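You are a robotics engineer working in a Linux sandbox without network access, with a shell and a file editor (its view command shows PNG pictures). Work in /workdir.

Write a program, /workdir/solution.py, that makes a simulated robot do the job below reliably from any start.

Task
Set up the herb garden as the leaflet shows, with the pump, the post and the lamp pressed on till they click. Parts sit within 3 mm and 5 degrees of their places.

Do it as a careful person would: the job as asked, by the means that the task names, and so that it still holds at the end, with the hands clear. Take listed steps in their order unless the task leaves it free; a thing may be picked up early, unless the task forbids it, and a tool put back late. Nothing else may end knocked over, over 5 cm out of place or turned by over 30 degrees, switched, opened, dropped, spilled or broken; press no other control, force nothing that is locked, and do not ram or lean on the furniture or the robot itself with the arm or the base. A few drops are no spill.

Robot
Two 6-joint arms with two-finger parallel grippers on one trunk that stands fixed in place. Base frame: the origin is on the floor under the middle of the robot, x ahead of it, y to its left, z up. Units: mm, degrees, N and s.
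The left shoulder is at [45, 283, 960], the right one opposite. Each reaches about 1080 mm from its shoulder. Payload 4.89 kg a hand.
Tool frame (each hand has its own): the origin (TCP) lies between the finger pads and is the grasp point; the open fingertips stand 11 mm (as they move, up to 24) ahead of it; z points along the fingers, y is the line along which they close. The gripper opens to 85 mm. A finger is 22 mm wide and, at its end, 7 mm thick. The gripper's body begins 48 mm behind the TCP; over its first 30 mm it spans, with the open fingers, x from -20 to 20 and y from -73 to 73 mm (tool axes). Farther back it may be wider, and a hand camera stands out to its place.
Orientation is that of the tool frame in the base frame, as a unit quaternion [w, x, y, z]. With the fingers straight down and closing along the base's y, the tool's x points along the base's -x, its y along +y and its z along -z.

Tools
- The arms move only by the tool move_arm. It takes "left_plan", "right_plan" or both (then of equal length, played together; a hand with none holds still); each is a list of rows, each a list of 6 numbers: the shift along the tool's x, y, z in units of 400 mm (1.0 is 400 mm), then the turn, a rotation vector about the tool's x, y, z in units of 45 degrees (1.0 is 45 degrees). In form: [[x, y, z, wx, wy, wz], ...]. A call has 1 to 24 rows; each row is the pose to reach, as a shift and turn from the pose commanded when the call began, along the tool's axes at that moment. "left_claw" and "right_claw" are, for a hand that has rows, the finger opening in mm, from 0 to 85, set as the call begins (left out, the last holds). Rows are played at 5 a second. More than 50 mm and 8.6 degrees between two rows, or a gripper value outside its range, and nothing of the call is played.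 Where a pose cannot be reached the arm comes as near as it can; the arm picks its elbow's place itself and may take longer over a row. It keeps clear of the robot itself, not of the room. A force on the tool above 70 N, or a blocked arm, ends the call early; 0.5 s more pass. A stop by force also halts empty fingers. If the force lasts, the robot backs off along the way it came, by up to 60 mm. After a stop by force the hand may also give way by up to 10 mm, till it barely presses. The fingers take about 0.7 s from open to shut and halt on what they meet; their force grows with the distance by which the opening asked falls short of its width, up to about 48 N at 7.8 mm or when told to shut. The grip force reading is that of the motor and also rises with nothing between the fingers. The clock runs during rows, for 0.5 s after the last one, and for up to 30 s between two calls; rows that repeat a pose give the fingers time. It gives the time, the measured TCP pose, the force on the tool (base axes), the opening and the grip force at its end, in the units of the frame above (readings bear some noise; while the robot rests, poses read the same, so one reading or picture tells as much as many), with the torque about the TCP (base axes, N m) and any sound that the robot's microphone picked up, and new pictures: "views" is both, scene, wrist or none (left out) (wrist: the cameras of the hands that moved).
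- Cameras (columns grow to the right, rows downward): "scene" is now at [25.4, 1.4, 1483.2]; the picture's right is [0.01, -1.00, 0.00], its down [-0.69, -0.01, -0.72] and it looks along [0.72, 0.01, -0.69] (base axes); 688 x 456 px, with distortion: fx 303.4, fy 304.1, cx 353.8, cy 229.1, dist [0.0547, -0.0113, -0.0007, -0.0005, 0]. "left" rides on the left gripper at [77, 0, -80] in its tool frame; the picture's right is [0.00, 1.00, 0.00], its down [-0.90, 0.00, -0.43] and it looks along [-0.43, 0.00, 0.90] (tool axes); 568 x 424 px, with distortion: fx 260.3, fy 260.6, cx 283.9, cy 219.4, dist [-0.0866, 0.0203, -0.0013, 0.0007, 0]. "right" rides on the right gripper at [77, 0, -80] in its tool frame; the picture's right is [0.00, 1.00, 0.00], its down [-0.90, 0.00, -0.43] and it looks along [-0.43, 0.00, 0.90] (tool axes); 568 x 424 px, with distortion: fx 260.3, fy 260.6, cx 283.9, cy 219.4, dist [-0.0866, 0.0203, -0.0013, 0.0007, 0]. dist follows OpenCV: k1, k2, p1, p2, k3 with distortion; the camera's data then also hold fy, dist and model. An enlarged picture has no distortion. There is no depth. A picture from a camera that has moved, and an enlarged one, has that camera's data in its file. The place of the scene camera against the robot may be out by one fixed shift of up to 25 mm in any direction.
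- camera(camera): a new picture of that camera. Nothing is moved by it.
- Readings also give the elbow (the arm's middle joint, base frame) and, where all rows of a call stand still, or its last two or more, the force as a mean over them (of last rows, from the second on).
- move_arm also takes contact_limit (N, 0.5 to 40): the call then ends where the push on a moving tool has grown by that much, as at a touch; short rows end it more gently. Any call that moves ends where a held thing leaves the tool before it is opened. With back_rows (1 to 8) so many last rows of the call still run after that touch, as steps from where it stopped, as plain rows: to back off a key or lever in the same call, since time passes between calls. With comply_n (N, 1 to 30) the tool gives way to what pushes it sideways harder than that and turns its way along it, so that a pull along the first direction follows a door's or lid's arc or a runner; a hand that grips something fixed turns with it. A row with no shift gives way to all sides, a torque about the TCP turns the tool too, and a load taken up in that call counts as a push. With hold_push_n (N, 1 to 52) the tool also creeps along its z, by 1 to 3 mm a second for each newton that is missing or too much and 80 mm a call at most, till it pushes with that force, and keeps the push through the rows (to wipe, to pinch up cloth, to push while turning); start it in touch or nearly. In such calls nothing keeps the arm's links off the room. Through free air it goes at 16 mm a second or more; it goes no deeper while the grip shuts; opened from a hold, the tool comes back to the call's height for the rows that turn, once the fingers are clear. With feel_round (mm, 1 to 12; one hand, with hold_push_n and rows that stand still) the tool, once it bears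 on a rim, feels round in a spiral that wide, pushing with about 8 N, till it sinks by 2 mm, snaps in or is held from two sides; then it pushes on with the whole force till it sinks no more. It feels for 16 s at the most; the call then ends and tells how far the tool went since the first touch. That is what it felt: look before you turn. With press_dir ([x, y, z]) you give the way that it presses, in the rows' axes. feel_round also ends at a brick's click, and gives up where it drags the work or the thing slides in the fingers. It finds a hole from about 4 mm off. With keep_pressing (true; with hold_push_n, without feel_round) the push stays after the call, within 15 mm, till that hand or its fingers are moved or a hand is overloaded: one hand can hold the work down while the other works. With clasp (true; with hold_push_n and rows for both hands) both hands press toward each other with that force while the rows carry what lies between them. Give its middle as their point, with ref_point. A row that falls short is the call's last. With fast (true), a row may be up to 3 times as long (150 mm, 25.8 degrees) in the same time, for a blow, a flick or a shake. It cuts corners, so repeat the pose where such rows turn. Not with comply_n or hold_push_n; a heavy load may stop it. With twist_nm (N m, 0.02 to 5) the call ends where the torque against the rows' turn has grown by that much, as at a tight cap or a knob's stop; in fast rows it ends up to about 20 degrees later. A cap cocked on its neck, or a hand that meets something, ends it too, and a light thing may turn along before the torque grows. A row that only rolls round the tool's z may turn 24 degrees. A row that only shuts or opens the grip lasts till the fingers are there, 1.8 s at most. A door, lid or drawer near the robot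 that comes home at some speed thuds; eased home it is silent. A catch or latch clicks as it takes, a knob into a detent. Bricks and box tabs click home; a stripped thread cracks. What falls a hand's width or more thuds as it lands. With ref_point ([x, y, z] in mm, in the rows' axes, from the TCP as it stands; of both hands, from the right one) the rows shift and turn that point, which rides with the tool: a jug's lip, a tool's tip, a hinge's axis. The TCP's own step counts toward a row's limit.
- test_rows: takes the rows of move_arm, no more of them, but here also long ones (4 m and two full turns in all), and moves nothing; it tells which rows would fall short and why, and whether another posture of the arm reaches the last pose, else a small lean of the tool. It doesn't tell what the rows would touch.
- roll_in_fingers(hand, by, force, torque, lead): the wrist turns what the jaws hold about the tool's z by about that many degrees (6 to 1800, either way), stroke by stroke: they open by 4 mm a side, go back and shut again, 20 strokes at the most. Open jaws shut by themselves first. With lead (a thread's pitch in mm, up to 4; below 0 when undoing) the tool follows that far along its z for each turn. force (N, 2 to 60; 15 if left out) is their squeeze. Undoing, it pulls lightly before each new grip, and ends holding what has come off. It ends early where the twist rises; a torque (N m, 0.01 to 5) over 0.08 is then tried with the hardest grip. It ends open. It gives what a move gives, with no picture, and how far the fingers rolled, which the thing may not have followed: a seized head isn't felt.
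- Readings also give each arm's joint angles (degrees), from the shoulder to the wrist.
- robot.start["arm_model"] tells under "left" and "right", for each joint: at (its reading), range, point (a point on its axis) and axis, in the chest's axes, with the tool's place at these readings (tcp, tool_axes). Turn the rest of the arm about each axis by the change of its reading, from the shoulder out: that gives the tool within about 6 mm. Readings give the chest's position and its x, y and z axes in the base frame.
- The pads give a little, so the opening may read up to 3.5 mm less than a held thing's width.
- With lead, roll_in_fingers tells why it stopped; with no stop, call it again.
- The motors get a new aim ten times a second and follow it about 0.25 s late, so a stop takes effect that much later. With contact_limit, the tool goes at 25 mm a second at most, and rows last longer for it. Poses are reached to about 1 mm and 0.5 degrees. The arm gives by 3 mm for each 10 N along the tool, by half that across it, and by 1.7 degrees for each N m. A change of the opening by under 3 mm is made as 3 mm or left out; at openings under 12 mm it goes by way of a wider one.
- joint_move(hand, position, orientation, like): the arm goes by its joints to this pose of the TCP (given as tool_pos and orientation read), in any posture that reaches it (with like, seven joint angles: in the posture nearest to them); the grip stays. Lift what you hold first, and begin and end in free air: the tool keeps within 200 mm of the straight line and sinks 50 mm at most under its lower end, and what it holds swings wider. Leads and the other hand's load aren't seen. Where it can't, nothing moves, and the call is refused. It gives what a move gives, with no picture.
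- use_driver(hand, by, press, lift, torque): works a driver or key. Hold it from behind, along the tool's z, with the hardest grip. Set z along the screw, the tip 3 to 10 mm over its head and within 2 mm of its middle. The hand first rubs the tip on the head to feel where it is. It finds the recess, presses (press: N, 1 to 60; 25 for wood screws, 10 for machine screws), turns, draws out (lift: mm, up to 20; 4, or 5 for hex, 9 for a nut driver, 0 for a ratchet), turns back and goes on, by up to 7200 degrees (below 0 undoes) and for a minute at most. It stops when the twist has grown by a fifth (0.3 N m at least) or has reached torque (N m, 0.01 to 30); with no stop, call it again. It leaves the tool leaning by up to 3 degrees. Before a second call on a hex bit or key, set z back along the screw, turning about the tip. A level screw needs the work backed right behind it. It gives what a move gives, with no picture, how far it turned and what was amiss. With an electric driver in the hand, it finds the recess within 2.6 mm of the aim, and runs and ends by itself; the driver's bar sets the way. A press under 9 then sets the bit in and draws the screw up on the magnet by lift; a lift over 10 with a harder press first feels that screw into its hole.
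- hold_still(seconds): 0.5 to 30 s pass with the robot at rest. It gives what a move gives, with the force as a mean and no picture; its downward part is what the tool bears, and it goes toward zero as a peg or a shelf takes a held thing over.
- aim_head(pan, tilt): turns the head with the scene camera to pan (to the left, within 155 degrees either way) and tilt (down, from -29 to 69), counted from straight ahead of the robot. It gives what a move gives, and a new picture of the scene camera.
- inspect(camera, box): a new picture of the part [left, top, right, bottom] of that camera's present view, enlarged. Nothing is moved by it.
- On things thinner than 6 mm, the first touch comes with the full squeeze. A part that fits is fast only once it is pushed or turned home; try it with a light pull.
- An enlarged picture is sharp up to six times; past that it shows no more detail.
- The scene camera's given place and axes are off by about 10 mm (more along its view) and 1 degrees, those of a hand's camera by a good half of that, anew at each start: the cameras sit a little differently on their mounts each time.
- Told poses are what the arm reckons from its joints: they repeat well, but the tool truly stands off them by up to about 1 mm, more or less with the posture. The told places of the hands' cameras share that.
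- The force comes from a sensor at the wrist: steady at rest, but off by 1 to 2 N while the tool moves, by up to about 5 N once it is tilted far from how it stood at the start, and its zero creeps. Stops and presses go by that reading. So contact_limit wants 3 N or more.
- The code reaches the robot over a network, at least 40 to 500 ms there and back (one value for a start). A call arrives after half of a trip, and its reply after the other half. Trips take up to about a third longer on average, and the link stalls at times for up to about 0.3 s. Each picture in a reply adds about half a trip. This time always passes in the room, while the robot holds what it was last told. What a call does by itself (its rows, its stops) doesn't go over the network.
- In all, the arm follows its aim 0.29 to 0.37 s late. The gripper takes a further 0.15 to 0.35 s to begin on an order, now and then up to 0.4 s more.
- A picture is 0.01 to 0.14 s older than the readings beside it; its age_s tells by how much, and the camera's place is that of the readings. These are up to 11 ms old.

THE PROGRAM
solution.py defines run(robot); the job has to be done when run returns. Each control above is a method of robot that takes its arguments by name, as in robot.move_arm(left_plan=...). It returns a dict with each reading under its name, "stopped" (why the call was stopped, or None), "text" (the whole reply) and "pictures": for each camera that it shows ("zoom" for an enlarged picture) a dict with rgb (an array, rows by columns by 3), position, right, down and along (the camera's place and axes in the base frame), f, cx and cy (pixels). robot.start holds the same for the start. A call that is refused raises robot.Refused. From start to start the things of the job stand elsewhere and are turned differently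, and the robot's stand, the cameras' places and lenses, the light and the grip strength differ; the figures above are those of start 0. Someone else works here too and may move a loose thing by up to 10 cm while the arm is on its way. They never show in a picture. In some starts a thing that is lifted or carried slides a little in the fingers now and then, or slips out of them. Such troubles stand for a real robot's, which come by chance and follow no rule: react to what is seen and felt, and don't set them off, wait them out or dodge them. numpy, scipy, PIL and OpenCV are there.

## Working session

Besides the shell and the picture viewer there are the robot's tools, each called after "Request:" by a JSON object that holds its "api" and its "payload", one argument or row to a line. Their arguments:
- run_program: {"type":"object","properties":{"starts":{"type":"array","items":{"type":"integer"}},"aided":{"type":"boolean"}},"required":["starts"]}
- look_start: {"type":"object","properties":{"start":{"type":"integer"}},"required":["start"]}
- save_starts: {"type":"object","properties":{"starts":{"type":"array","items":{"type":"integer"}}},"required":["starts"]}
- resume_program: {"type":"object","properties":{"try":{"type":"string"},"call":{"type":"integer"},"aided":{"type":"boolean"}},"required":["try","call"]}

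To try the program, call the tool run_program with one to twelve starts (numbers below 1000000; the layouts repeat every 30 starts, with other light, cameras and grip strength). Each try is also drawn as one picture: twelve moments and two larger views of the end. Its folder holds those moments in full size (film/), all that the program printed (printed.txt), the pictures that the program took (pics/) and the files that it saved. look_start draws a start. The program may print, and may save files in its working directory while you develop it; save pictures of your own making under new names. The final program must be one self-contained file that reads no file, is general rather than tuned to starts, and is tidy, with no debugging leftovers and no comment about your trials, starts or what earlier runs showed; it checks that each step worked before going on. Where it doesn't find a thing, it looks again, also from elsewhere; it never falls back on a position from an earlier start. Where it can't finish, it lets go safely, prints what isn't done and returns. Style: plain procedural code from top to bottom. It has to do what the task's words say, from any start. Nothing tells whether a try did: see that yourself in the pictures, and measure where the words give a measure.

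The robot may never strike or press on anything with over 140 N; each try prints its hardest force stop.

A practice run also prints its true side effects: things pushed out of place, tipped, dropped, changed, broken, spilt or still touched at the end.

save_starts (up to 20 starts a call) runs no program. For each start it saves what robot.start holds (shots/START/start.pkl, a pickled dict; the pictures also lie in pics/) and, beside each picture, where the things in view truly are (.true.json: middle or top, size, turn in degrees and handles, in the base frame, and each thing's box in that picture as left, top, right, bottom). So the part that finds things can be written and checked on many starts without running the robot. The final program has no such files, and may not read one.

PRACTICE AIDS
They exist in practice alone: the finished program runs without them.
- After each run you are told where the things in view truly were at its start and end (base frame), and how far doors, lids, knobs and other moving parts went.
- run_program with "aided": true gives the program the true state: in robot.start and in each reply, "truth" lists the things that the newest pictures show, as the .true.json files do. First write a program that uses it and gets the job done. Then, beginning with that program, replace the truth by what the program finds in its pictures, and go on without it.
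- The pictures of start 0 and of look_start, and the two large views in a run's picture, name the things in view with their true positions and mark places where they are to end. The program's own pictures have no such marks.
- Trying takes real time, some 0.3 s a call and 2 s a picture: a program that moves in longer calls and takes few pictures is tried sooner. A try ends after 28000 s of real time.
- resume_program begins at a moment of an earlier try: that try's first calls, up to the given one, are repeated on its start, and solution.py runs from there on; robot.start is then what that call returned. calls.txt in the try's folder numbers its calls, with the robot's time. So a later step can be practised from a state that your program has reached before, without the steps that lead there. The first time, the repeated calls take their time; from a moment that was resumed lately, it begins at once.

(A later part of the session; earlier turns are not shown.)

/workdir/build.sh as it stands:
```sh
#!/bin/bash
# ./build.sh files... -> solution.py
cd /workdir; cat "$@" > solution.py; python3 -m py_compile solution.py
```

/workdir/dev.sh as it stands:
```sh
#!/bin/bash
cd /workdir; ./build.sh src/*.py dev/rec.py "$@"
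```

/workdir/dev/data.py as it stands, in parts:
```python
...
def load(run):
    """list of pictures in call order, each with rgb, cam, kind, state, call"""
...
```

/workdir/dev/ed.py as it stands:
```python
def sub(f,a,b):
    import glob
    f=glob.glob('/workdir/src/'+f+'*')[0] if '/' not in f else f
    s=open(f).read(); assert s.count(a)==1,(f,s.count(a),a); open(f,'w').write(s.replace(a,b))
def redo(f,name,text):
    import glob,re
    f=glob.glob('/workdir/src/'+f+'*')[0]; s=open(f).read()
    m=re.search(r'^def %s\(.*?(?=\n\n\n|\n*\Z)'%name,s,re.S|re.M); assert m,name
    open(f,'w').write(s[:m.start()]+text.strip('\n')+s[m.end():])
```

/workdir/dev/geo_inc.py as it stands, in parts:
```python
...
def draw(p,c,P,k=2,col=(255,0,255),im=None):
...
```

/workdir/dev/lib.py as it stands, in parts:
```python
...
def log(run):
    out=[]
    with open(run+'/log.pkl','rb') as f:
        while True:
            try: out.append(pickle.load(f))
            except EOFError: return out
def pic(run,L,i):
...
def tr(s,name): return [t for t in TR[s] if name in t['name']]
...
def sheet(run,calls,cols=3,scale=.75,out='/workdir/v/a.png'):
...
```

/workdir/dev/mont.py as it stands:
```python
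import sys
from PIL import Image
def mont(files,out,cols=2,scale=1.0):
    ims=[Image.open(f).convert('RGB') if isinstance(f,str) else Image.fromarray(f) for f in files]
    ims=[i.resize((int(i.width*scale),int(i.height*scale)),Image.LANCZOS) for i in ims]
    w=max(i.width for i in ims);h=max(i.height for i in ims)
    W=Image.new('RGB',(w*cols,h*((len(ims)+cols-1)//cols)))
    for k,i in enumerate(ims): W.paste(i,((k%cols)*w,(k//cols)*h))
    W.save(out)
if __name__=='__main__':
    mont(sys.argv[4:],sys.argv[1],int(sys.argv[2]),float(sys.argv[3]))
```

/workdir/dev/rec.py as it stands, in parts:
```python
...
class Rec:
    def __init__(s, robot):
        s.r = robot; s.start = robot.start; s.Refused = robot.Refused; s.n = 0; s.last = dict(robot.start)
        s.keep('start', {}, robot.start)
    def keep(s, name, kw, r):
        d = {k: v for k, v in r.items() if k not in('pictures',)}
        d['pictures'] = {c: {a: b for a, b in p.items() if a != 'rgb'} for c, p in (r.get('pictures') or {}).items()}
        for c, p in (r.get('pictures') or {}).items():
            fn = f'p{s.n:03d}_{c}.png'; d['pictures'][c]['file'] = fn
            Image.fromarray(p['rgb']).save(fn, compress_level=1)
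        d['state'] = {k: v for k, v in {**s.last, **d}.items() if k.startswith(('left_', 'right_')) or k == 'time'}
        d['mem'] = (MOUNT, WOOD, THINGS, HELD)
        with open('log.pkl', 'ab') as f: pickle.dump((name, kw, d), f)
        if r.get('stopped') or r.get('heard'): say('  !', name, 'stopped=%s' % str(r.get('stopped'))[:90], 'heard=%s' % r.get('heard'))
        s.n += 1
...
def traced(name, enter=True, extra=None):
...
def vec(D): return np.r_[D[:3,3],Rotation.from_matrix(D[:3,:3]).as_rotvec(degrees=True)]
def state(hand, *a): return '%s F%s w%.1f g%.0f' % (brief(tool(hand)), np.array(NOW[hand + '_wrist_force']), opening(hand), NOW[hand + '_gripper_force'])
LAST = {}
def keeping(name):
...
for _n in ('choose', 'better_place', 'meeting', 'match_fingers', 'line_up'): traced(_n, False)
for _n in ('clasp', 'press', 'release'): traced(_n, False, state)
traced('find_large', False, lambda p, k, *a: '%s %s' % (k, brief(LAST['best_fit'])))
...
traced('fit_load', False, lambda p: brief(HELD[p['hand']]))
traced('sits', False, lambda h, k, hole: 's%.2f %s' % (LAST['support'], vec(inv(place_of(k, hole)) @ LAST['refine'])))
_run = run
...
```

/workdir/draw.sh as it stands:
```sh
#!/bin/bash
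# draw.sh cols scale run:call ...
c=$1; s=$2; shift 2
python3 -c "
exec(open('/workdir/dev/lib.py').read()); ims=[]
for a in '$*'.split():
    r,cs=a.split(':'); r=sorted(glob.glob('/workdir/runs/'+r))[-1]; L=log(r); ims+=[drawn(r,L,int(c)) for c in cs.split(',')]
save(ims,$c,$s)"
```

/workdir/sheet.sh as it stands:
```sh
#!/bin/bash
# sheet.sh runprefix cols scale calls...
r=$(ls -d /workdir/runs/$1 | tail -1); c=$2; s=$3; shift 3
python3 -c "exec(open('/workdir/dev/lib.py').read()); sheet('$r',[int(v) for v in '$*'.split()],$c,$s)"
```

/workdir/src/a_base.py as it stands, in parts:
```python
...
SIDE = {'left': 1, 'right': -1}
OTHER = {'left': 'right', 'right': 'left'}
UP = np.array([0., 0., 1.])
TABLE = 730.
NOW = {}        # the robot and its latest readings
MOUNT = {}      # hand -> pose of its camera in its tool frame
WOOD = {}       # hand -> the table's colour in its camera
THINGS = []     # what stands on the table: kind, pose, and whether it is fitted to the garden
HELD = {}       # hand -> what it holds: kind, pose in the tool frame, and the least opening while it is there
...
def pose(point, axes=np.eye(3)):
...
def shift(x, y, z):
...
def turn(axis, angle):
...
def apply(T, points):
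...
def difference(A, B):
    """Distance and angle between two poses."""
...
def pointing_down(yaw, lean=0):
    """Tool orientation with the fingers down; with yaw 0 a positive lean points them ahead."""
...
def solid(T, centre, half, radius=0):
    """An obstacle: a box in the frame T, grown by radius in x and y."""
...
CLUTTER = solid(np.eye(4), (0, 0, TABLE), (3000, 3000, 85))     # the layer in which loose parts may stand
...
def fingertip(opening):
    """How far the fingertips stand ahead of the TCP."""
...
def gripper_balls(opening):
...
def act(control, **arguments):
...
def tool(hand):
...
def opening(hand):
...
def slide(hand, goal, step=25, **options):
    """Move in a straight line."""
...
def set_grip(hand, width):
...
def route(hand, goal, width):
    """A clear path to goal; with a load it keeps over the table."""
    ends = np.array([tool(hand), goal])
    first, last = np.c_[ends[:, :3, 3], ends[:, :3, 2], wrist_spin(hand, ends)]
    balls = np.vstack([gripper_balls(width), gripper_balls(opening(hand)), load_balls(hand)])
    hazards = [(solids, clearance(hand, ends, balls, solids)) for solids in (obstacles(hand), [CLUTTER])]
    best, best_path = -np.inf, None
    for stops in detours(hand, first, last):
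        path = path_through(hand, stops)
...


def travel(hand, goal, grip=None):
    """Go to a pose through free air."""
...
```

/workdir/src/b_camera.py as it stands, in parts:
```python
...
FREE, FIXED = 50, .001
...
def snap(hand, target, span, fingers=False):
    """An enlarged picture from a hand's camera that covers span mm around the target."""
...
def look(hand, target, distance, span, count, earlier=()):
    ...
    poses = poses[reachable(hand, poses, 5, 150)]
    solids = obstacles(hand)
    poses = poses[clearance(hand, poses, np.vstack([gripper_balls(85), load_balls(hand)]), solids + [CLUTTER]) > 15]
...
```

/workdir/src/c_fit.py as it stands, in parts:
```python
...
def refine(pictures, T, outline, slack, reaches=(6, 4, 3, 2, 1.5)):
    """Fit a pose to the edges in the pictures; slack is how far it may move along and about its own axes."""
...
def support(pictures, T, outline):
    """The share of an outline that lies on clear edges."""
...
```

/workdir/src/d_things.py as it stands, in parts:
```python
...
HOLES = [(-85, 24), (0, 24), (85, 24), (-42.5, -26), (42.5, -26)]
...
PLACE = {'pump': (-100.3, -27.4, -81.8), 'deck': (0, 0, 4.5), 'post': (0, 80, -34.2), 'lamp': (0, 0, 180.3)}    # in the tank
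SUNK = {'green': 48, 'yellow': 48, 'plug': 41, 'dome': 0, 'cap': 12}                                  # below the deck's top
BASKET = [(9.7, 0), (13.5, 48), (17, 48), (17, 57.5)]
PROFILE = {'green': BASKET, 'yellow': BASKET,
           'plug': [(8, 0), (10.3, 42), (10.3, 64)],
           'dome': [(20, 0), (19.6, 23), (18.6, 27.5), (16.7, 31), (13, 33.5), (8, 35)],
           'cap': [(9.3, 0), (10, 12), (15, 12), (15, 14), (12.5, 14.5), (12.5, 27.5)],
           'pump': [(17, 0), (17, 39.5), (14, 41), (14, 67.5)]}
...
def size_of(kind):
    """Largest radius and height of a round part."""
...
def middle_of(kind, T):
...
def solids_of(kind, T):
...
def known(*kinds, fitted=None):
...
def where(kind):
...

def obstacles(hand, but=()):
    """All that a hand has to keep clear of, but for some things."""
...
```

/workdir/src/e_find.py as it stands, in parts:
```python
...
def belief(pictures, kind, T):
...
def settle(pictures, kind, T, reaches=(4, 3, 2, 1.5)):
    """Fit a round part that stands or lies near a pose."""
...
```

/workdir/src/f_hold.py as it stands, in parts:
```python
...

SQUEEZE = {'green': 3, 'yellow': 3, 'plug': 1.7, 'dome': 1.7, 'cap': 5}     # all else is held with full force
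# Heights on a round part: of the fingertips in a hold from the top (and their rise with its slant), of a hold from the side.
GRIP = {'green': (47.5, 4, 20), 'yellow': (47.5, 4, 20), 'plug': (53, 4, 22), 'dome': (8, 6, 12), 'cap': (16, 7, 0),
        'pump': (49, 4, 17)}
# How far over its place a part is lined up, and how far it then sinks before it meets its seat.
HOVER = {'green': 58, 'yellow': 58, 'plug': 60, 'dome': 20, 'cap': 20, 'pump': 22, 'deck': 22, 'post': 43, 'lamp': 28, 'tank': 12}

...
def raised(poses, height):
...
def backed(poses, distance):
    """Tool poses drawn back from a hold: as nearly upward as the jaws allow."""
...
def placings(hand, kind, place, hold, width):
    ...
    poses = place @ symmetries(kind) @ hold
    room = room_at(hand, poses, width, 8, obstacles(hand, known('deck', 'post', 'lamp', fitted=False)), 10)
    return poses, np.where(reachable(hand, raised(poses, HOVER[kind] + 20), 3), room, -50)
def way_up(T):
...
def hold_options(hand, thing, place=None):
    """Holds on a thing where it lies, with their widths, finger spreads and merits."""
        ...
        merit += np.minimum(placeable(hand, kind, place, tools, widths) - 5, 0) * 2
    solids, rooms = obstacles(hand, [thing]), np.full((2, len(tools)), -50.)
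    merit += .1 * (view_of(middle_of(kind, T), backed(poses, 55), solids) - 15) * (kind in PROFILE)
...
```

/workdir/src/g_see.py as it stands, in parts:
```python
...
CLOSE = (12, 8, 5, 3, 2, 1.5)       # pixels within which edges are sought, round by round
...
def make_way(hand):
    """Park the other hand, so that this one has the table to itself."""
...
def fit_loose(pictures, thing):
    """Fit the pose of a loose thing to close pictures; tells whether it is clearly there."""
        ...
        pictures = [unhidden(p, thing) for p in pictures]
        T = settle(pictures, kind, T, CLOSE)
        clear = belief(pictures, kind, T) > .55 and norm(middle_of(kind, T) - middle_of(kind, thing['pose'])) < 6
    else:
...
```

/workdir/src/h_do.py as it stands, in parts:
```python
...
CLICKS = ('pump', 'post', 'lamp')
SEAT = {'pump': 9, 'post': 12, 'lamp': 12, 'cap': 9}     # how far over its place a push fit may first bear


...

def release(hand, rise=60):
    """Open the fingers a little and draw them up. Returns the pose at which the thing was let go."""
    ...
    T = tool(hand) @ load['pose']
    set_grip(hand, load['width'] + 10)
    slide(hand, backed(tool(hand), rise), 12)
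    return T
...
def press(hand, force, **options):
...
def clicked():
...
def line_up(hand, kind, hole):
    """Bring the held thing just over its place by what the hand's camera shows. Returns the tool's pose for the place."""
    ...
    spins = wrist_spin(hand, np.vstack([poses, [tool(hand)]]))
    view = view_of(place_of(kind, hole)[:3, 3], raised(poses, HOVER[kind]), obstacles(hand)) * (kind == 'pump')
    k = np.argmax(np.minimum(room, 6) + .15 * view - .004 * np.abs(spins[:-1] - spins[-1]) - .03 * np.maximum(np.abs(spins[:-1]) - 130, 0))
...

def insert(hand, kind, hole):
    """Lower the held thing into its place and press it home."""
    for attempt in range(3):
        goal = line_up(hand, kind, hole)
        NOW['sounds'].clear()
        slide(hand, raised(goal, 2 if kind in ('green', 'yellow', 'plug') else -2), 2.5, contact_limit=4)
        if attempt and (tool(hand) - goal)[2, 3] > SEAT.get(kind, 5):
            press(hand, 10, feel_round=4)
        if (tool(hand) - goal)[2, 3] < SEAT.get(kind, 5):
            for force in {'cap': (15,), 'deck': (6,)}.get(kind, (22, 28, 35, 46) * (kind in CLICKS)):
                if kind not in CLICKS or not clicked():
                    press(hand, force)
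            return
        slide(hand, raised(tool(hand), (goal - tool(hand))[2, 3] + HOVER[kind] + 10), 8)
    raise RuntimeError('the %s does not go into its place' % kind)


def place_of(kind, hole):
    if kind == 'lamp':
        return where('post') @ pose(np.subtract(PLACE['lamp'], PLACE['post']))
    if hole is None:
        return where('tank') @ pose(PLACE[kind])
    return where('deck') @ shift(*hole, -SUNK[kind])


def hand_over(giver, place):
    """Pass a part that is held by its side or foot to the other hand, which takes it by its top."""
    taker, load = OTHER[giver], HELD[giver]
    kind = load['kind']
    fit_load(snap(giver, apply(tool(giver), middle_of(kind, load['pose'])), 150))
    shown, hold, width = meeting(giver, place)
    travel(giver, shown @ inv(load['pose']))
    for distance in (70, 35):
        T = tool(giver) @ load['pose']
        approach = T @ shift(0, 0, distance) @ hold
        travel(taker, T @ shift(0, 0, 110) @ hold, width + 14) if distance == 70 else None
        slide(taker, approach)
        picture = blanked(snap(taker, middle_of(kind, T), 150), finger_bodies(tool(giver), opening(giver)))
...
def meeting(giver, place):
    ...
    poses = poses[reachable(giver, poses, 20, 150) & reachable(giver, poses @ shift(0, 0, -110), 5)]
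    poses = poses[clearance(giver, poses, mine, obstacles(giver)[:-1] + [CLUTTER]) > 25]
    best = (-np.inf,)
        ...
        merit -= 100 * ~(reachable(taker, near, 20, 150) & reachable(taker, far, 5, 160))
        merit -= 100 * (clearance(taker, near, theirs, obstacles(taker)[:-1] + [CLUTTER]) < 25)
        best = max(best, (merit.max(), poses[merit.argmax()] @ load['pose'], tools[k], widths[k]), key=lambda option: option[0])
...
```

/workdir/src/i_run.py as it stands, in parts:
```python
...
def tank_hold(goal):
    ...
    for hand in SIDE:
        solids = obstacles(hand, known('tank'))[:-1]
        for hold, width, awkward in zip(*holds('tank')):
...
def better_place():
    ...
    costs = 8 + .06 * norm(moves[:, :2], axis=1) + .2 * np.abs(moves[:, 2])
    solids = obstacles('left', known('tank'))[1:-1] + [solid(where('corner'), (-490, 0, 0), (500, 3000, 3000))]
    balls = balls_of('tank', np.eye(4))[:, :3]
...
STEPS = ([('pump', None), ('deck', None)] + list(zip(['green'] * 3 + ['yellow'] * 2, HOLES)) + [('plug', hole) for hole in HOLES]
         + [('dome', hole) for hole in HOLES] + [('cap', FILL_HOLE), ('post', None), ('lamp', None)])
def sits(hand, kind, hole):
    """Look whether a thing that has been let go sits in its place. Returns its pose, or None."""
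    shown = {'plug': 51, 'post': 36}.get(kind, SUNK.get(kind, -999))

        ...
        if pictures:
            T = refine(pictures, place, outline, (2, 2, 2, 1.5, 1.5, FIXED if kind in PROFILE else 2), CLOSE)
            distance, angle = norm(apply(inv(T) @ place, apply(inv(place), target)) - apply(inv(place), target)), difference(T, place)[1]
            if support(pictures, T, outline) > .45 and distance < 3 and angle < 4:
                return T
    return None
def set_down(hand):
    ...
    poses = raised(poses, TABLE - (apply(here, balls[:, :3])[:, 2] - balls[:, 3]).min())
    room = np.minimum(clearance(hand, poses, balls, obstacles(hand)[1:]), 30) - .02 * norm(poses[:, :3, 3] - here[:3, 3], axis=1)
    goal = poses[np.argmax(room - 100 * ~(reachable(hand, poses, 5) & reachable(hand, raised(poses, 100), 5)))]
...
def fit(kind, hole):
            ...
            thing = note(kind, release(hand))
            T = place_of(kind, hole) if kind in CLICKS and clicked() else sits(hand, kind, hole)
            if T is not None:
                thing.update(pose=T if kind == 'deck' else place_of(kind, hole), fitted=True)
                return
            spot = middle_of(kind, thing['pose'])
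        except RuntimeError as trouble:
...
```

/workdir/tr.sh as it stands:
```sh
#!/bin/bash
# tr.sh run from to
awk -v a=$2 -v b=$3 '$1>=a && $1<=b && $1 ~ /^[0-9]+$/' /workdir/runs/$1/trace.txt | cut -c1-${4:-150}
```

View /workdir/v/a.png

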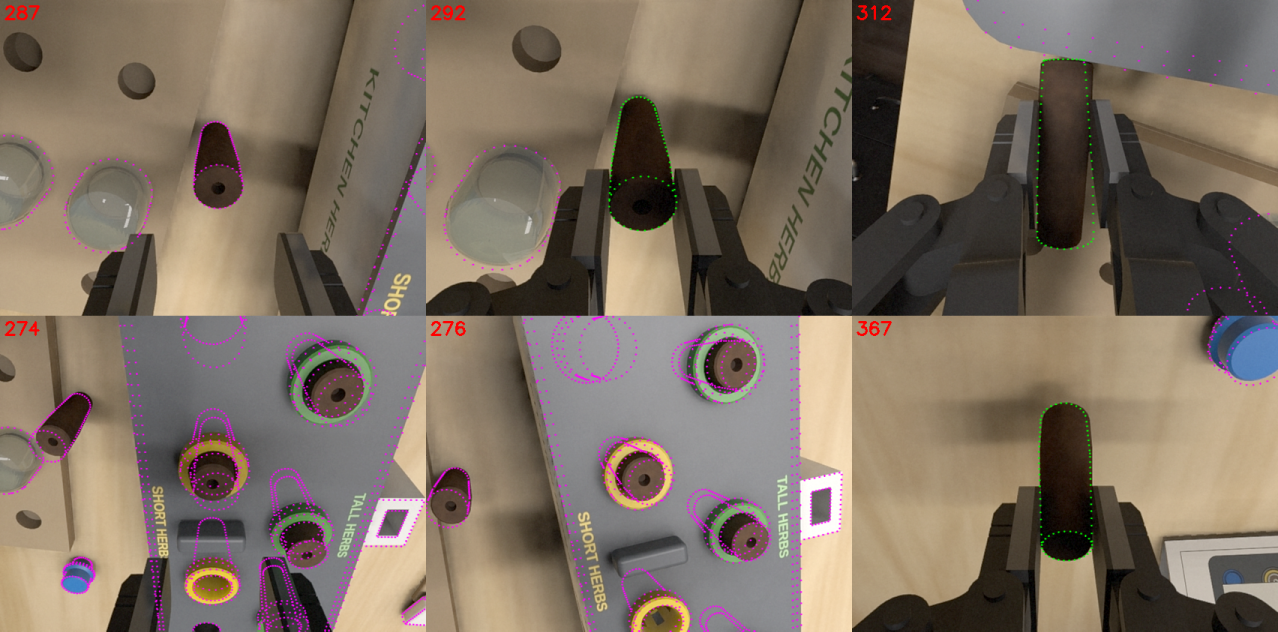

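```bash
cd /workdir
cat > resume.sh <<'E'
#!/bin/bash
# resume.sh run call [extra files]
cd /workdir; r=$1; c=$2; shift 2
python3 - <<P
exec(open('/workdir/dev/lib.py').read())
import base64
L=log('/workdir/runs/$r'); first=L[0][2].get('first',0); d=L[min($c-first+1,len(L)-1)][2]
lens={h:{k:v for k,v in p.items() if k in('f','cx','cy')} for h,p in L[0][2].get('lens',L[0][2]['pictures']).items()}
open('/workdir/dev/mem.py','w').write('''
import base64
def survey():
    (m, w, t, h), lens, state = pickle.loads(base64.b64decode(%r))
    MOUNT.update(m); WOOD.update(w); THINGS[:] = t; HELD.update(h)
    for k, v in state.items(): NOW.setdefault(k, v)
    NOW['robot'].start = dict(NOW['robot'].start, pictures={k: dict(p, rgb=np.zeros((424, 568, 3))) for k, p in lens.items()})
    STEPS[:len(known(fitted=True)) - 1] = []
def shift_tank(): pass
FIRST = $c
''' % base64.b64encode(pickle.dumps((d['mem'],lens,L[$c-first][2]['state']))))
P
./dev.sh dev/mem.py "$@"
E
chmod +x resume.sh
cat > dev/x1.py <<'E'
def shift_tank():
    h='right'
    def show(tag): print(tag, 'z%.1f'%tool(h)[2,3], np.array(NOW[h+'_wrist_force']), 'w%.1f g%.1f'%(opening(h),NOW[h+'_gripper_force']))
    for hole in HOLES[1],HOLES[0]:
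        top=apply(where('deck'),(*hole,0)); G=pose(top+(23+fingertip(0))*UP)@pointing_down(10)
        travel(h,raised(G,30),0); slide(h,raised(G,6)); slide(h,raised(G,-10),1.5,contact_limit=3); show('touch %.1f'%G[2,3])
        for n in (4,8,14): press(h,n); show(n)
        slide(h,raised(G,50))
    for kind,asks in (('plug',(18.9,15.9,12.5,0)),('dome',(37.5,34.5,31,27))):
        t=known(kind,fitted=False); t=[x for x in t if x['pose'][1,3]<-100][0]
        tools,w,sp,m=hold_options(h,t); k=m.argmax()
        travel(h,backed(t['pose']@tools[k],55),w[k]+sp[k]); fit_loose([snap(h,middle_of(kind,t['pose']),200)],t)
        slide(h,raised(t['pose']@tools[k],-6*(kind=='plug')),4,contact_limit=6)
        for a in asks:
            set_grip(h,a); show('%s %s'%(kind,a)); act('hold_still',seconds=1); show('  later')
        snap(h,middle_of(kind,t['pose']),150)
        set_grip(h,w[k]+12); slide(h,raised(tool(h),55)); snap(h,middle_of(kind,t['pose']),150)
    STEPS.clear()
E
./resume.sh 021_start2 279 dev/x1.py; sed -n '279,281p' runs/021_start2/calls.txt | cut -c1-100
```

```text
279 487.1 s move_arm
280 487.2 s inspect
281 491.9 s move_arm
```

Request:
{"api": "resume_program", "payload": {
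  "try": "021_start2",
  "call": 279
}}

```text
start 2: the program ran to its end; ended at 565 s after 46 calls; force stops 0; side effects: none; picture: runs/022_start2/film.png
truly, at the start (base frame, mm): garden tank middle [770.0, 14.0, 777.0], turned 8.0 degrees; planting deck middle [708.0, 363.0, 756.0], turned -90.0 degrees; green pod basket middle [633.0, -145.0, 759.0], turned 68.0 degrees; peat plug middle [753.0, -126.0, 762.0], turned -2.0 degrees; pod dome middle [792.0, -172.0, 765.0], turned -90.0 degrees; green pod basket middle [675.0, -280.0, 764.0], turned -90.0 degrees; peat plug middle [730.0, -226.0, 767.0], turned -90.0 degrees; pod dome middle [792.0, -226.0, 765.0], turned -90.0 degrees; green pod basket middle [608.0, -371.0, 759.0], turned 18.0 degrees; peat plug middle [730.0, -280.0, 767.0], turned -90.0 degrees; pod dome middle [792.0, -280.0, 765.0], turned -90.0 degrees; yellow pod basket middle [624.0, -217.0, 759.0], turned 125.0 degrees; peat plug middle [952.0, -245.0, 762.0], turned 42.0 degrees; pod dome middle [792.0, -334.0, 765.0], turned -90.0 degrees; yellow pod basket middle [661.0, -451.0, 759.0], turned 121.0 degrees; peat plug middle [730.0, -388.0, 767.0], turned -90.0 degrees
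truly, at the end (base frame, mm): garden tank middle [770.0, 14.0, 777.0], turned 8.0 degrees; planting deck middle [772.0, 0.0, 831.0], turned 8.0 degrees; green pod basket middle [767.0, 23.0, 810.0], turned 106.0 degrees; peat plug middle [753.0, -126.0, 762.0], turned -2.0 degrees; pod dome middle [793.0, -172.0, 765.0], turned -90.0 degrees; green pod basket middle [684.0, 10.0, 810.0], turned -66.0 degrees; peat plug middle [852.0, 35.0, 821.0], turned 159.0 degrees; pod dome middle [792.0, -226.0, 765.0], turned -90.0 degrees; green pod basket middle [852.0, 35.0, 810.0], turned 44.0 degrees; peat plug middle [767.0, 22.0, 817.0], turned -66.0 degrees; pod dome middle [792.0, -280.0, 765.0], turned -90.0 degrees; yellow pod basket middle [817.0, -20.0, 810.0], turned 134.0 degrees; peat plug middle [732.0, -33.0, 818.0], turned 64.0 degrees; pod dome middle [792.0, -334.0, 765.0], turned -90.0 degrees; yellow pod basket middle [732.0, -33.0, 810.0], turned 168.0 degrees; peat plug middle [683.0, 9.0, 817.0], turned -50.0 degrees
touch 877.2 z877.6 [-0.2 -0.5  0.8] w0.0 g40.8
4 z877.5 [-0.4 -0.7  3.6] w0.0 g40.6
8 z877.5 [-1.3 -1.2  7.6] w0.0 g40.4
14 z872.7 [-1.4 -1.3 13.5] w0.0 g40.8
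touch 877.0 z872.8 [-0.5 -0.1  0.7] w0.0 g40.9
4 z872.7 [-0.6 -0.7  4.2] w0.0 g40.8
8 z872.7 [-1.5 -0.9  7.8] w0.0 g41.6
14 z872.6 [-1.9 -1.5 14.3] w0.0 g41.1
plug 18.9 z808.3 [ 0.3 -0.6 -0.2] w20.4 g4.4
  later z808.3 [ 0.4 -0.6  0. ] w20.4 g4.0
plug 15.9 z808.3 [ 0.6 -0.6 -0.2] w20.4 g22.2
  later z808.3 [ 0.4 -0.5  0. ] w20.4 g22.0
plug 12.5 z808.4 [ 0.3 -0.5 -0.1] w20.4 g50.7
  later z808.4 [ 0.4 -0.6  0.1] w20.4 g50.7
plug 0 z808.4 [ 0.5 -0.4 -0.1] w20.4 g50.6
  later z808.4 [ 0.3 -0.5 -0.1] w20.4 g50.4
dome 37.5 z780.2 [-0.1 -0.4  0.4] w38.4 g2.6
  later z780.2 [ 0.1 -0.5  0.4] w38.4 g2.3
dome 34.5 z780.4 [-0.1 -0.4  0.4] w36.8 g14.8
  later z780.4 [-0.1 -0.3  0.7] w36.8 g14.5
dome 31 z780.5 [-0.2 -0.5  0.2] w35.6 g27.6
  later z780.5 [-0.1 -0.5  0.4] w35.6 g28.5
dome 27 z780.6 [ 0.2 -0.3  2.7] w34.8 g44.7
  later z780.6 [ 0.6 -0.7  2.7] w34.8 g45.0
The herb garden is set up.
cpu 2
```

```bash
cd /workdir; python3 - <<'E'
exec(open('/workdir/dev/ed.py').read())
redo('d','obstacles','''
def obstacles(but=()):
    """What the hands have to keep clear of, but for some things; the table comes first."""
    solids = [solid(np.eye(4), (0, 0, TABLE - 50), (3000, 3000, 50 if known('rack') else 260))]
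    return solids + [box for thing in THINGS if not any(thing is other for other in but)
                     for box in solids_of(thing['kind'], thing['pose'])]


def surroundings(hand):
    """The obstacles and the other hand."""
    return obstacles() + [solid(tool(OTHER[hand]), (20, 0, -125), (50, 30, 135), 45)]
''')
sub('a',"(obstacles(hand), [CLUTTER])","(surroundings(hand), [CLUTTER])")
sub('b',"solids = obstacles(hand)","solids = surroundings(hand)")
sub('f',"obstacles(hand, known('deck', 'post', 'lamp', fitted=False)), 10)","obstacles(known(kind, fitted=False)), 12)")
sub('f',"obstacles(hand, [thing])","obstacles([thing])")
sub('h',"obstacles(hand)) * (kind","obstacles()) * (kind")
sub('h',"obstacles(giver)[:-1]","obstacles()")
sub('h',"obstacles(taker)[:-1]","obstacles()")
sub('i',"obstacles(hand, known('tank'))[:-1]","obstacles(known('tank'))")
sub('i',"obstacles('left', known('tank'))[1:-1]","obstacles(known('tank'))[1:]")
sub('i',"obstacles(hand)[1:]","surroundings(hand)[1:]")
sub('d',"'plug': 41","'plug': 44")
sub('f',"{'green': 3, 'yellow': 3, 'plug': 1.7, 'dome': 1.7, 'cap': 5}","{'green': 4, 'yellow': 4, 'plug': 5.5, 'dome': 4.5, 'cap': 6}")
sub('f',"'plug': (53, 4, 22)","'plug': (48, 4, 22)")
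sub('f',"'plug': 60,","'plug': 63,")
sub('g',"""        T = settle(pictures, kind, T, CLOSE)
""","""        starts = [T]
        if way_up(T) == 'side':
            middle = pose(middle_of(kind, T))
            ends = [middle @ turn('z', 180) @ inv(middle) @ T, T @ shift(0, 0, size_of(kind)[1]) @ turn('x', 180)]
            starts += ends
        T = max((settle(pictures, kind, start, CLOSE) for start in starts), key=lambda U: belief(pictures, kind, U))
""")
sub('g',"""            ends = [middle @ turn('z', 180) @ inv(middle) @ T, T @ shift(0, 0, size_of(kind)[1]) @ turn('x', 180)]
            starts += ends
""","""            starts += [middle @ turn('z', 180) @ inv(middle) @ T, T @ shift(0, 0, size_of(kind)[1]) @ turn('x', 180)]
""")
sub('h',"""SEAT = {'pump': 9, 'post': 12, 'lamp': 12, 'cap': 9}     # how far over its place a push fit may first bear
""","""# How far over its place a thing that has found its opening may first bear, and the pushes that send it home.
SEAT = {'pump': 6.8, 'post': 12, 'lamp': 12, 'cap': 9, 'plug': 12}
PUSHES = {'pump': (22, 28, 35, 44), 'post': (22, 28, 35, 44), 'lamp': (18, 26, 34, 44), 'deck': (6,), 'cap': (14, 24, 36),
          'plug': (16, 26, 38), 'dome': (3, 6, 12)}
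""")
redo('h','insert','''
def insert(hand, kind, hole):
    """Lower the held thing into its place; what clicks is pressed until it does."""
    make_way(hand)
    for attempt in range(3):
        goal = line_up(hand, kind, hole)
        NOW['sounds'].clear()
        slide(hand, raised(goal, {'green': 2, 'yellow': 2, 'plug': 8}.get(kind, -2)), 2.5, contact_limit=4)
        if (tool(hand) - goal)[2, 3] > SEAT.get(kind, 4.5) and (attempt or kind not in ('green', 'yellow', 'plug')):
            press(hand, 9, feel_round=3 + attempt)
        if (tool(hand) - goal)[2, 3] < SEAT.get(kind, 4.5) + 1:
            for force in PUSHES[kind] if kind in CLICKS + ('deck',) else ():
                if not clicked():
                    press(hand, force)
            return
        slide(hand, raised(tool(hand), (goal - tool(hand))[2, 3] + HOVER[kind] + 10), 8)
    raise RuntimeError('the %s does not go into its place' % kind)


def tamp(hand, kind, hole):
    """Press on the top of a thing with the shut fingers, harder and harder until it is home. Returns how high it still stands."""
    top = apply(place_of(kind, hole), {'post': (0, 0, 200), 'lamp': (0, 80, -1.5)}.get(kind) or (0, 0, size_of(kind)[1]))
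    balls = gripper_balls(0)
    lows = balls[:, :3] @ tool(hand)[:3, :3].T - balls[:, 3:] * UP
    tip = lows[lows[:, 2] < lows[:, 2].min() + 1].mean(0)
    goal = pose(top - tip, tool(hand)[:3, :3])
    slide(hand, raised(goal, 32), 10, grip=0)
    slide(hand, raised(goal, 14), 6, contact_limit=4)
    slide(hand, raised(goal, -3), 1.8, contact_limit=3)
    for force in PUSHES[kind]:
        press(hand, force)
        height = (tool(hand) - goal)[2, 3]
        if clicked() or (height < 1.8 and kind not in CLICKS):
            break
    slide(hand, raised(goal, 45), 10)
    return height
''')
sub('h',"""    set_grip(hand, load['width'] + 10)
    slide(hand, backed(tool(hand), rise), 12)""","""    set_grip(hand, load['width'] + 10)
    slide(hand, backed(tool(hand), rise), 12)""")
sub('h',"def release(hand, rise=60):","def release(hand, rise=55):")
sub('i',"""            T = place_of(kind, hole) if kind in CLICKS and clicked() else sits(hand, kind, hole)
            if T is not None:
""","""            T = place_of(kind, hole) if kind in CLICKS and clicked() else sits(hand, kind, hole)
            if T is not None and kind in ('plug', 'dome', 'cap') + CLICKS * (not clicked()):
                tamp(hand, kind, hole)
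            if T is not None:
""")
sub('i',"{'plug': 51, 'post': 36}","{'plug': 54, 'post': 36}")
sub('i',"""            distance, angle = norm(apply(inv(T) @ place, apply(inv(place), target)) - apply(inv(place), target)), difference(T, place)[1]
            if support(pictures, T, outline) > .45 and distance < 3 and angle < 4:
""","""            off = apply(T @ inv(place), target) - target
            if support(pictures, T, outline) > .45 and norm(off[:2]) < 3 and difference(T, place)[1] < 4 and -3 < off[2] < SEAT.get(kind, 3):
""")
sub('i',"""            T = refine(pictures, place, outline, (2, 2, 2, 1.5, 1.5, FIXED if kind in PROFILE else 2), CLOSE)
""","""            slack = (1, 1, 1, .5, .5, FIXED if kind in PROFILE else 1)
            T = max((refine(pictures, raised(place, z), outline, slack, CLOSE[1:]) for z in range(0, int(SEAT.get(kind, 4)), 4)),
                    key=lambda U: support(pictures, U, outline))
""")
sub('/workdir/dev/rec.py',"('clasp', 'press', 'release')","('clasp', 'press', 'release', 'tamp')")
sub('/workdir/dev/rec.py',"""traced('sits', False, lambda h, k, hole: 's%.2f %s' % (LAST['support'], vec(inv(place_of(k, hole)) @ LAST['refine'])))""","""keeping('sits')
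traced('sits', False, lambda h, k, hole: 's%.2f %s' % (LAST['support'], vec(inv(place_of(k, hole)) @ (LAST['refine'] if LAST['sits'] is None else LAST['sits']))))""")
sub('/workdir/dev/rec.py',"str(r.get('stopped'))[:90]","str(r.get('stopped'))[11:60], [s.last.get(h + '_tool_pos') and np.array(r[h + '_tool_pos']) for h in SIDE if h + '_plan' in kw]")
sub('/workdir/dev/rec.py',"""s.r = robot; s.start = robot.start; s.Refused = robot.Refused; s.n = 0;""","""s.r = robot; s.start = robot.start; s.Refused = robot.Refused; s.n = globals().get('FIRST', 0);""")
sub('/workdir/dev/rec.py',"d['mem'] = ","d['first'] = globals().get('FIRST', 0); d['mem'] = ")
sub('/workdir/dev/lib.py',"""            except EOFError: return out""","""            except EOFError: return [out[0]]*out[0][2].get('first',0)+out""")
E
python3 - <<'E'
s=open('/workdir/resume.sh').read()
s=s.replace("first=L[0][2].get('first',0); ","first=0; ").replace("L[0][2].get('lens',L[0][2]['pictures'])","log(sorted(glob.glob('/workdir/runs/*_'+'$r'.split('_')[1]+'/p000_left.png'))[-1][:-14])[0][2]['pictures']")
open('/workdir/resume.sh','w').write(s)
E
./dev.sh
```

```text
(no output)
```

Request:
{"api": "run_program", "payload": {
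  "starts": [29,2,9]
}}

```text
start 29: the program ran to its end; ended at 1142 s after 552 calls; force stops 0; side effects: none; picture: runs/023_start29/film.png
truly, at the start (base frame, mm): garden tank middle [772.0, 114.0, 777.0], turned 176.0 degrees; planting deck middle [702.0, 432.0, 756.0], turned -90.0 degrees; green pod basket middle [871.0, -379.0, 759.0], turned -123.0 degrees; peat plug middle [708.0, -134.0, 767.0], turned -78.0 degrees; pod dome middle [769.0, -121.0, 765.0], turned -78.0 degrees; green pod basket middle [612.0, -281.0, 759.0], turned -27.0 degrees; peat plug middle [720.0, -187.0, 767.0], turned -78.0 degrees; pod dome middle [780.0, -174.0, 765.0], turned -78.0 degrees; green pod basket middle [602.0, -155.0, 759.0], turned 9.0 degrees; peat plug middle [954.0, -146.0, 762.0], turned 163.0 degrees; pod dome middle [791.0, -227.0, 765.0], turned -78.0 degrees; yellow pod basket middle [919.0, -202.0, 759.0], turned -18.0 degrees; peat plug middle [742.0, -292.0, 767.0], turned -78.0 degrees; pod dome middle [681.0, -254.0, 765.0], turned -114.0 degrees; yellow pod basket middle [626.0, -367.0, 759.0], turned 102.0 degrees; peat plug middle [633.0, -91.0, 762.0], turned -170.0 degrees
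truly, at the end (base frame, mm): garden tank middle [767.0, 113.0, 777.0], turned 176.0 degrees; planting deck middle [767.0, 127.0, 831.0], turned 176.0 degrees; green pod basket middle [765.0, 103.0, 810.0], turned -36.0 degrees; peat plug middle [851.0, 99.0, 817.0], turned 163.0 degrees; pod dome middle [850.0, 99.0, 846.0], turned 84.0 degrees; green pod basket middle [851.0, 98.0, 810.0], turned -4.0 degrees; peat plug middle [766.0, 103.0, 820.0], turned 22.0 degrees; pod dome middle [679.0, 110.0, 846.0], turned -49.0 degrees; green pod basket middle [680.0, 110.0, 810.0], turned 83.0 degrees; peat plug middle [812.0, 151.0, 817.0], turned -169.0 degrees; pod dome middle [966.0, -300.0, 747.0], turned -75.0 degrees; yellow pod basket middle [727.0, 155.0, 810.0], turned 34.0 degrees; peat plug middle [727.0, 155.0, 818.0], turned -154.0 degrees; pod dome middle [765.0, 104.0, 846.0], turned -160.0 degrees; yellow pod basket middle [812.0, 151.0, 810.0], turned 137.0 degrees; peat plug middle [680.0, 110.0, 817.0], turned -97.0 degrees
Trying again, as the plug does not go into its place
Trying again, as the right hand cannot bring the dome to its place
Trying again, as the right hand cannot bring the dome to its place
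Trying again, as the right hand cannot bring the dome to its place
Trying again, as the right hand cannot bring the dome to its place
Trying again, as the right hand cannot bring the dome to its place
, line 1582, in g
    if s.n > LIMIT[0] or sum(TROUBLE) > LIMIT[1]: raise SystemError('dev stop')
                                                  ^^^^^^^^^^^^^^^^^^^^^^^^^^^^^
SystemError: dev stop

cpu 48

start 2: the program ran to its end; ended at 920 s after 484 calls; force stops 0; side effects: none; picture: runs/023_start2/film.png
truly, at the start (base frame, mm): garden tank middle [770.0, 14.0, 777.0], turned 8.0 degrees; planting deck middle [708.0, 363.0, 756.0], turned -90.0 degrees; green pod basket middle [633.0, -145.0, 759.0], turned 68.0 degrees; peat plug middle [753.0, -126.0, 762.0], turned -2.0 degrees; pod dome middle [792.0, -172.0, 765.0], turned -90.0 degrees; green pod basket middle [675.0, -280.0, 764.0], turned -90.0 degrees; peat plug middle [730.0, -226.0, 767.0], turned -90.0 degrees; pod dome middle [792.0, -226.0, 765.0], turned -90.0 degrees; green pod basket middle [608.0, -371.0, 759.0], turned 18.0 degrees; peat plug middle [730.0, -280.0, 767.0], turned -90.0 degrees; pod dome middle [792.0, -280.0, 765.0], turned -90.0 degrees; yellow pod basket middle [624.0, -217.0, 759.0], turned 125.0 degrees; peat plug middle [952.0, -245.0, 762.0], turned 42.0 degrees; pod dome middle [792.0, -334.0, 765.0], turned -90.0 degrees; yellow pod basket middle [661.0, -451.0, 759.0], turned 121.0 degrees; peat plug middle [730.0, -388.0, 767.0], turned -90.0 degrees
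truly, at the end (base frame, mm): garden tank middle [768.0, 11.0, 777.0], turned 8.0 degrees; planting deck middle [770.0, -3.0, 831.0], turned 8.0 degrees; green pod basket middle [767.0, 21.0, 810.0], turned 156.0 degrees; peat plug middle [817.0, -24.0, 817.0], turned 9.0 degrees; pod dome middle [684.0, 9.0, 846.0], turned -69.0 degrees; green pod basket middle [684.0, 9.0, 810.0], turned -65.0 degrees; peat plug middle [851.0, 32.0, 817.0], turned 173.0 degrees; pod dome middle [766.0, 21.0, 846.0], turned -83.0 degrees; green pod basket middle [851.0, 31.0, 810.0], turned -64.0 degrees; peat plug middle [767.0, 21.0, 817.0], turned -16.0 degrees; pod dome middle [731.0, -36.0, 846.0], turned -67.0 degrees; yellow pod basket middle [816.0, -24.0, 810.0], turned 134.0 degrees; peat plug middle [732.0, -35.0, 817.0], turned 116.0 degrees; pod dome middle [815.0, -23.0, 846.0], turned -101.0 degrees; yellow pod basket middle [731.0, -35.0, 810.0], turned -133.0 degrees; peat plug middle [683.0, 9.0, 817.0], turned -49.0 degrees
Trying again, as the post does not go into its place
at
    found = scan(layer, template, [flat((level or LEVEL[kind]) * UP, yaw) for yaw in range(0, 360, 3)], low, high, 3)
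                                                  ~~~~~^^^^^^
KeyError: 'post'

cpu 46

start 9: the program ran to its end; ended at 1200 s after 530 calls; force stops 0; side effects: none; picture: runs/023_start9/film.png
truly, at the start (base frame, mm): garden tank middle [718.0, 32.0, 777.0], turned 127.0 degrees; planting deck middle [729.0, 380.0, 756.0], turned -85.0 degrees; green pod basket middle [675.0, -172.0, 764.0], turned -90.0 degrees; peat plug middle [730.0, -172.0, 767.0], turned -90.0 degrees; pod dome middle [868.0, -417.0, 765.0], turned 139.0 degrees; green pod basket middle [675.0, -280.0, 764.0], turned -90.0 degrees; peat plug middle [730.0, -226.0, 767.0], turned -90.0 degrees; pod dome middle [792.0, -226.0, 765.0], turned -90.0 degrees; green pod basket middle [611.0, -303.0, 759.0], turned -22.0 degrees; peat plug middle [628.0, -220.0, 762.0], turned 100.0 degrees; pod dome middle [922.0, -191.0, 747.0], turned -153.0 degrees; yellow pod basket middle [675.0, -226.0, 764.0], turned -90.0 degrees; peat plug middle [730.0, -334.0, 767.0], turned -90.0 degrees; pod dome middle [792.0, -334.0, 765.0], turned -90.0 degrees; yellow pod basket middle [675.0, -388.0, 764.0], turned -90.0 degrees; peat plug middle [748.0, -438.0, 762.0], turned -9.0 degrees
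truly, at the end (base frame, mm): garden tank middle [713.0, 34.0, 777.0], turned 127.0 degrees; planting deck middle [724.0, 42.0, 831.0], turned 127.0 degrees; green pod basket middle [706.0, 28.0, 810.0], turned -23.0 degrees; peat plug middle [769.0, 24.0, 818.0], turned -82.0 degrees; pod dome middle [756.0, -39.0, 846.0], turned 157.0 degrees; green pod basket middle [655.0, 96.0, 810.0], turned -54.0 degrees; peat plug middle [720.0, 93.0, 817.0], turned -15.0 degrees; pod dome middle [707.0, 28.0, 846.0], turned -69.0 degrees; green pod basket middle [756.0, -39.0, 810.0], turned 55.0 degrees; peat plug middle [654.0, 97.0, 817.0], turned 132.0 degrees; pod dome middle [655.0, 97.0, 846.0], turned -135.0 degrees; yellow pod basket middle [720.0, 93.0, 810.0], turned -16.0 degrees; peat plug middle [706.0, 28.0, 817.0], turned -9.0 degrees; pod dome middle [721.0, 93.0, 846.0], turned -53.0 degrees; yellow pod basket middle [770.0, 23.0, 810.0], turned -53.0 degrees; peat plug middle [757.0, -39.0, 817.0], turned 89.0 degrees
Trying again, as the right hand finds no clear way
The herb garden is set up.
cpu 51
```

```bash
cd /workdir; cp solution.py dev/sol_023.py; n=$(grep -n "fit cap" runs/023_start9/trace.txt | cut -d: -f1); tail -n +$n runs/023_start9/trace.txt | grep -v 'choose\|=pick\|insert\|pick right' | cut -c1-140; grep -h "=tamp\|=sits" runs/023_start9/trace.txt | sed 's/<[^>]*>//g' | tr -s ' ' | cut -c1-70 | tail -22
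```

```text
445 1008 fit cap [103 -30]
447 1012   =fit_loose True cap<955.1 -105.6 729.1 y-0.0 t0.1> s0.69 b0.83
450 1020   =clasp True <950.3 -104.3 770.6 y165.4 t167.7> F[ 0.1 -0.6  1.2] w24.8 g34
452 1022    =fit_load 0.79 cap<-0.6 0.1 45.5 y165.1 t169.8>
454 1028    =fit_load 0.85 cap<-0.6 0.1 45.5 y165.1 t169.8>
454 1028    =fit_garden True [<722.6 42.4 830.0 y126.6 t0.1> 0.88]
456 1030    =fit_load 0.89 cap<-0.6 0.1 45.5 y165.1 t169.8>
456 1030    =fit_garden True [<722.4 42.4 829.9 y126.5 t0.1> 0.85]
457 1032   =line_up <676.6 142.1 862.7 y-173.1 t169.8> 
457 1032     ! move_arm stopped=row 7 (right hand): the force on the tool changed [array([676.5, 142.3, 870. ])] heard=None
460 1039  =release <685.1 143.1 825.3 y21.4 t0.1> <676.8 142.2 924.8 y-173.4 t169.6> F[ 0.5 -0.6  0.1] w35.6 g0
461 1039  =sits <684.9 142.2 817.5 y126.5 t0.2> s0.73 [-0.6  0.7 -0.5 -0.  -0.   0. ]
463 1043     ! move_arm stopped=row 11 (right hand): the force on the tool change [array([687.6, 144. , 869.3])] heard=None
465 1049   =press None <687.6 144.0 869.1 y-173.3 t169.6> F[-2.2 -2.8 14.5] w0.0 g49
466 1051  =tamp -1.48 <687.6 143.9 908.3 y-173.4 t169.8> F[ 0.3 -0.8 -0.3] w0.0 g47
466 1051 fit post None
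468 1056   =fit_loose True post<859.8 -280.4 734.8 y-90.8 t0.2> s0.67 b0.83
471 1063   =clasp True <858.8 -280.1 935.4 y179.4 t179.8> F[-0.7 -0.6  0.3] w20.1 g58
473 1066    =fit_load 0.85 post<-2.5 -0.1 200.4 y-89.8 t179.7>
476 1072    =fit_load 0.89 post<-2.5 -0.1 200.4 y-89.8 t179.7>
476 1072    =fit_garden True [<723.7 42.3 830.0 y126.7 t0.1> 0.97]
478 1074    =fit_load 0.91 post<-2.5 -0.1 200.4 y-89.8 t179.7>
478 1074    =fit_garden True [<723.7 42.4 830.1 y126.6 t0.1> 0.96]
479 1076   =line_up <657.3 -6.1 992.1 y-142.5 t179.9> 
479 1076     ! move_arm stopped=row 18 (right hand): the force on the tool change [array([657.4,  -6.1, 991.9])] heard=None
480 1081      ! move_arm stopped= [array([658.6,  -6.2, 990.6])] heard=snap
481 1084   =press None <658.6 -6.2 990.6 y-142.3 t179.7> F[ 1.3 -1.6 19.8] w20.1 g59
483 1089  =release <661.5 -4.9 790.2 y-52.5 t0.5> <657.0 -6.5 1035.4 y-142.3 t179.8> F[-0.2 -0.6 -0.5] w29.4 g0
483 1089 fit lamp None
483 1089  measure_garden left
489 1103   =fit_garden True [<723.4 43.8 830.2 y126.6 t0.1> 0.60]
489 1103  pick left lamp<898.7 423.2 757.1 y-85.0 t8.5> <723.1 42.2 1006.6 y127.3 t0.6>
494 1112   =fit_loose True lamp<896.8 420.7 754.1 y-84.8 t8.5> s0.78 b0.83
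497 1120   =fit_loose True lamp<896.8 420.8 754.0 y-84.8 t9.0> s0.68 b0.83
500 1127   =clasp True <970.7 427.6 772.4 y-175.0 t170.9> F[-0.3  0.6 -0.5] w31.9 g59
502 1130    =fit_load 0.87 lamp<76.2 -0.7 6.5 y-90.5 t179.8>
505 1138    =fit_load 0.83 lamp<76.1 -0.7 6.4 y-90.5 t179.8>
505 1138    =follow False [<659.0 -3.8 791.7 y127.3 t0.6> 0.00]
505 1138    measure_garden left
510 1149     =fit_garden True [<723.1 42.6 830.1 y126.6 t0.1> 0.70]
513 1156    =fit_load 0.86 lamp<76.0 -0.7 6.4 y-90.5 t179.8>
513 1156    =follow False [<658.7 -5.1 791.6 y127.2 t0.6> 0.00]
513 1156    measure_garden left
518 1166     =fit_garden True [<722.6 43.2 830.3 y126.5 t0.1> 0.78]
521 1174    =fit_load 0.84 lamp<76.0 -0.7 6.4 y-90.5 t179.8>
521 1174    =follow False [<658.1 -4.4 791.9 y127.2 t0.6> 0.00]
522 1176   =line_up <661.8 -4.4 1013.0 y36.7 t179.3> 
522 1176     ! move_arm stopped=row 11 (left hand): the force on the tool changed [array([ 662.1,   -4.2, 1017.6])] heard=None
524 1182   =press None <662.4 -4.3 1013.4 y36.5 t179.5> F[ 1.   2.1 16.6] w31.9 g58
525 1184   =press None <662.4 -4.4 1013.3 y36.4 t179.8> F[ 0.1  2.5 24.2] w31.9 g59
525 1184      ! move_arm stopped= [array([ 662.3,   -4.2, 1012.2])] heard=snap
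526 1186   =press None <662.3 -4.2 1012.2 y36.4 t179.9> F[-0.8  3.3 31.6] w31.9 g59
528 1192  =release <723.1 41.4 1005.8 y126.9 t0.2> <661.9 -4.6 1049.7 y36.3 t179.4> F[-0.8  0.9 -0.3] w41.9 g0
230 510 =sits s0.94 [ 0.4 1.2 -0.8 -0.3 0.1 0. ]
235 522 =tamp -1.44 F[ 0.3 -0.7 0.1] w0.0 g43
252 556 =sits s0.96 [ 0.6 0.9 -0.6 -0.2 0.2 -0. ]
257 568 =tamp -1.73 F[-0.4 -0.2 -0.2] w0.0 g47
274 601 =sits s0.87 [ 1.1 1.1 3.2 -0.3 0.3 0. ]
279 613 =tamp -1.88 F[-0.2 -0.7 -0.1] w0.0 g44
305 662 =sits s0.90 [ 1. 0.7 -0.4 -0.2 0.3 0. ]
310 674 =tamp -0.67 F[ 0.3 -0.2 -0.2] w0.0 g46
327 708 =sits s0.93 [ 0.6 0.1 -0.1 -0. 0.2 -0. ]
332 721 =tamp -1.41 F[ 0.3 -0.3 -0.5] w0.0 g42
351 777 =sits s0.55 [ 2.1 -0.6 -0.4 0. 0.1 -0. ]
356 790 =tamp -1.91 F[ 0.4 -0.5 -0.2] w0.0 g42
373 838 =sits s0.82 [ 0.4 0.1 -0.4 -0.1 0. -0. ]
378 851 =tamp -1.53 F[ 0. -0.3 -0.4] w0.0 g42
396 886 =sits s0.67 [ 0.4 -0.6 -0.3 -0. 0. 0. ]
401 899 =tamp -1.87 F[-0.3 -0.7 -0.5] w0.0 g47
417 931 =sits s0.77 [ 1.2 0.7 -0.7 -0.1 0. -0. ]
422 944 =tamp -1.55 F[ 0.2 -0.4 -0.4] w0.0 g46
440 996 =sits s0.59 [ 0.5 -0.5 -0. 0. 0.1 -0. ]
445 1008 =tamp -1.63 F[0.3 0. 0.1] w0.0 g47
461 1039 =sits s0.73 [-0.6 0.7 -0.5 -0. -0. 0. ]
466 1051 =tamp -1.48 F[ 0.3 -0.8 -0.3] w0.0 g47
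```

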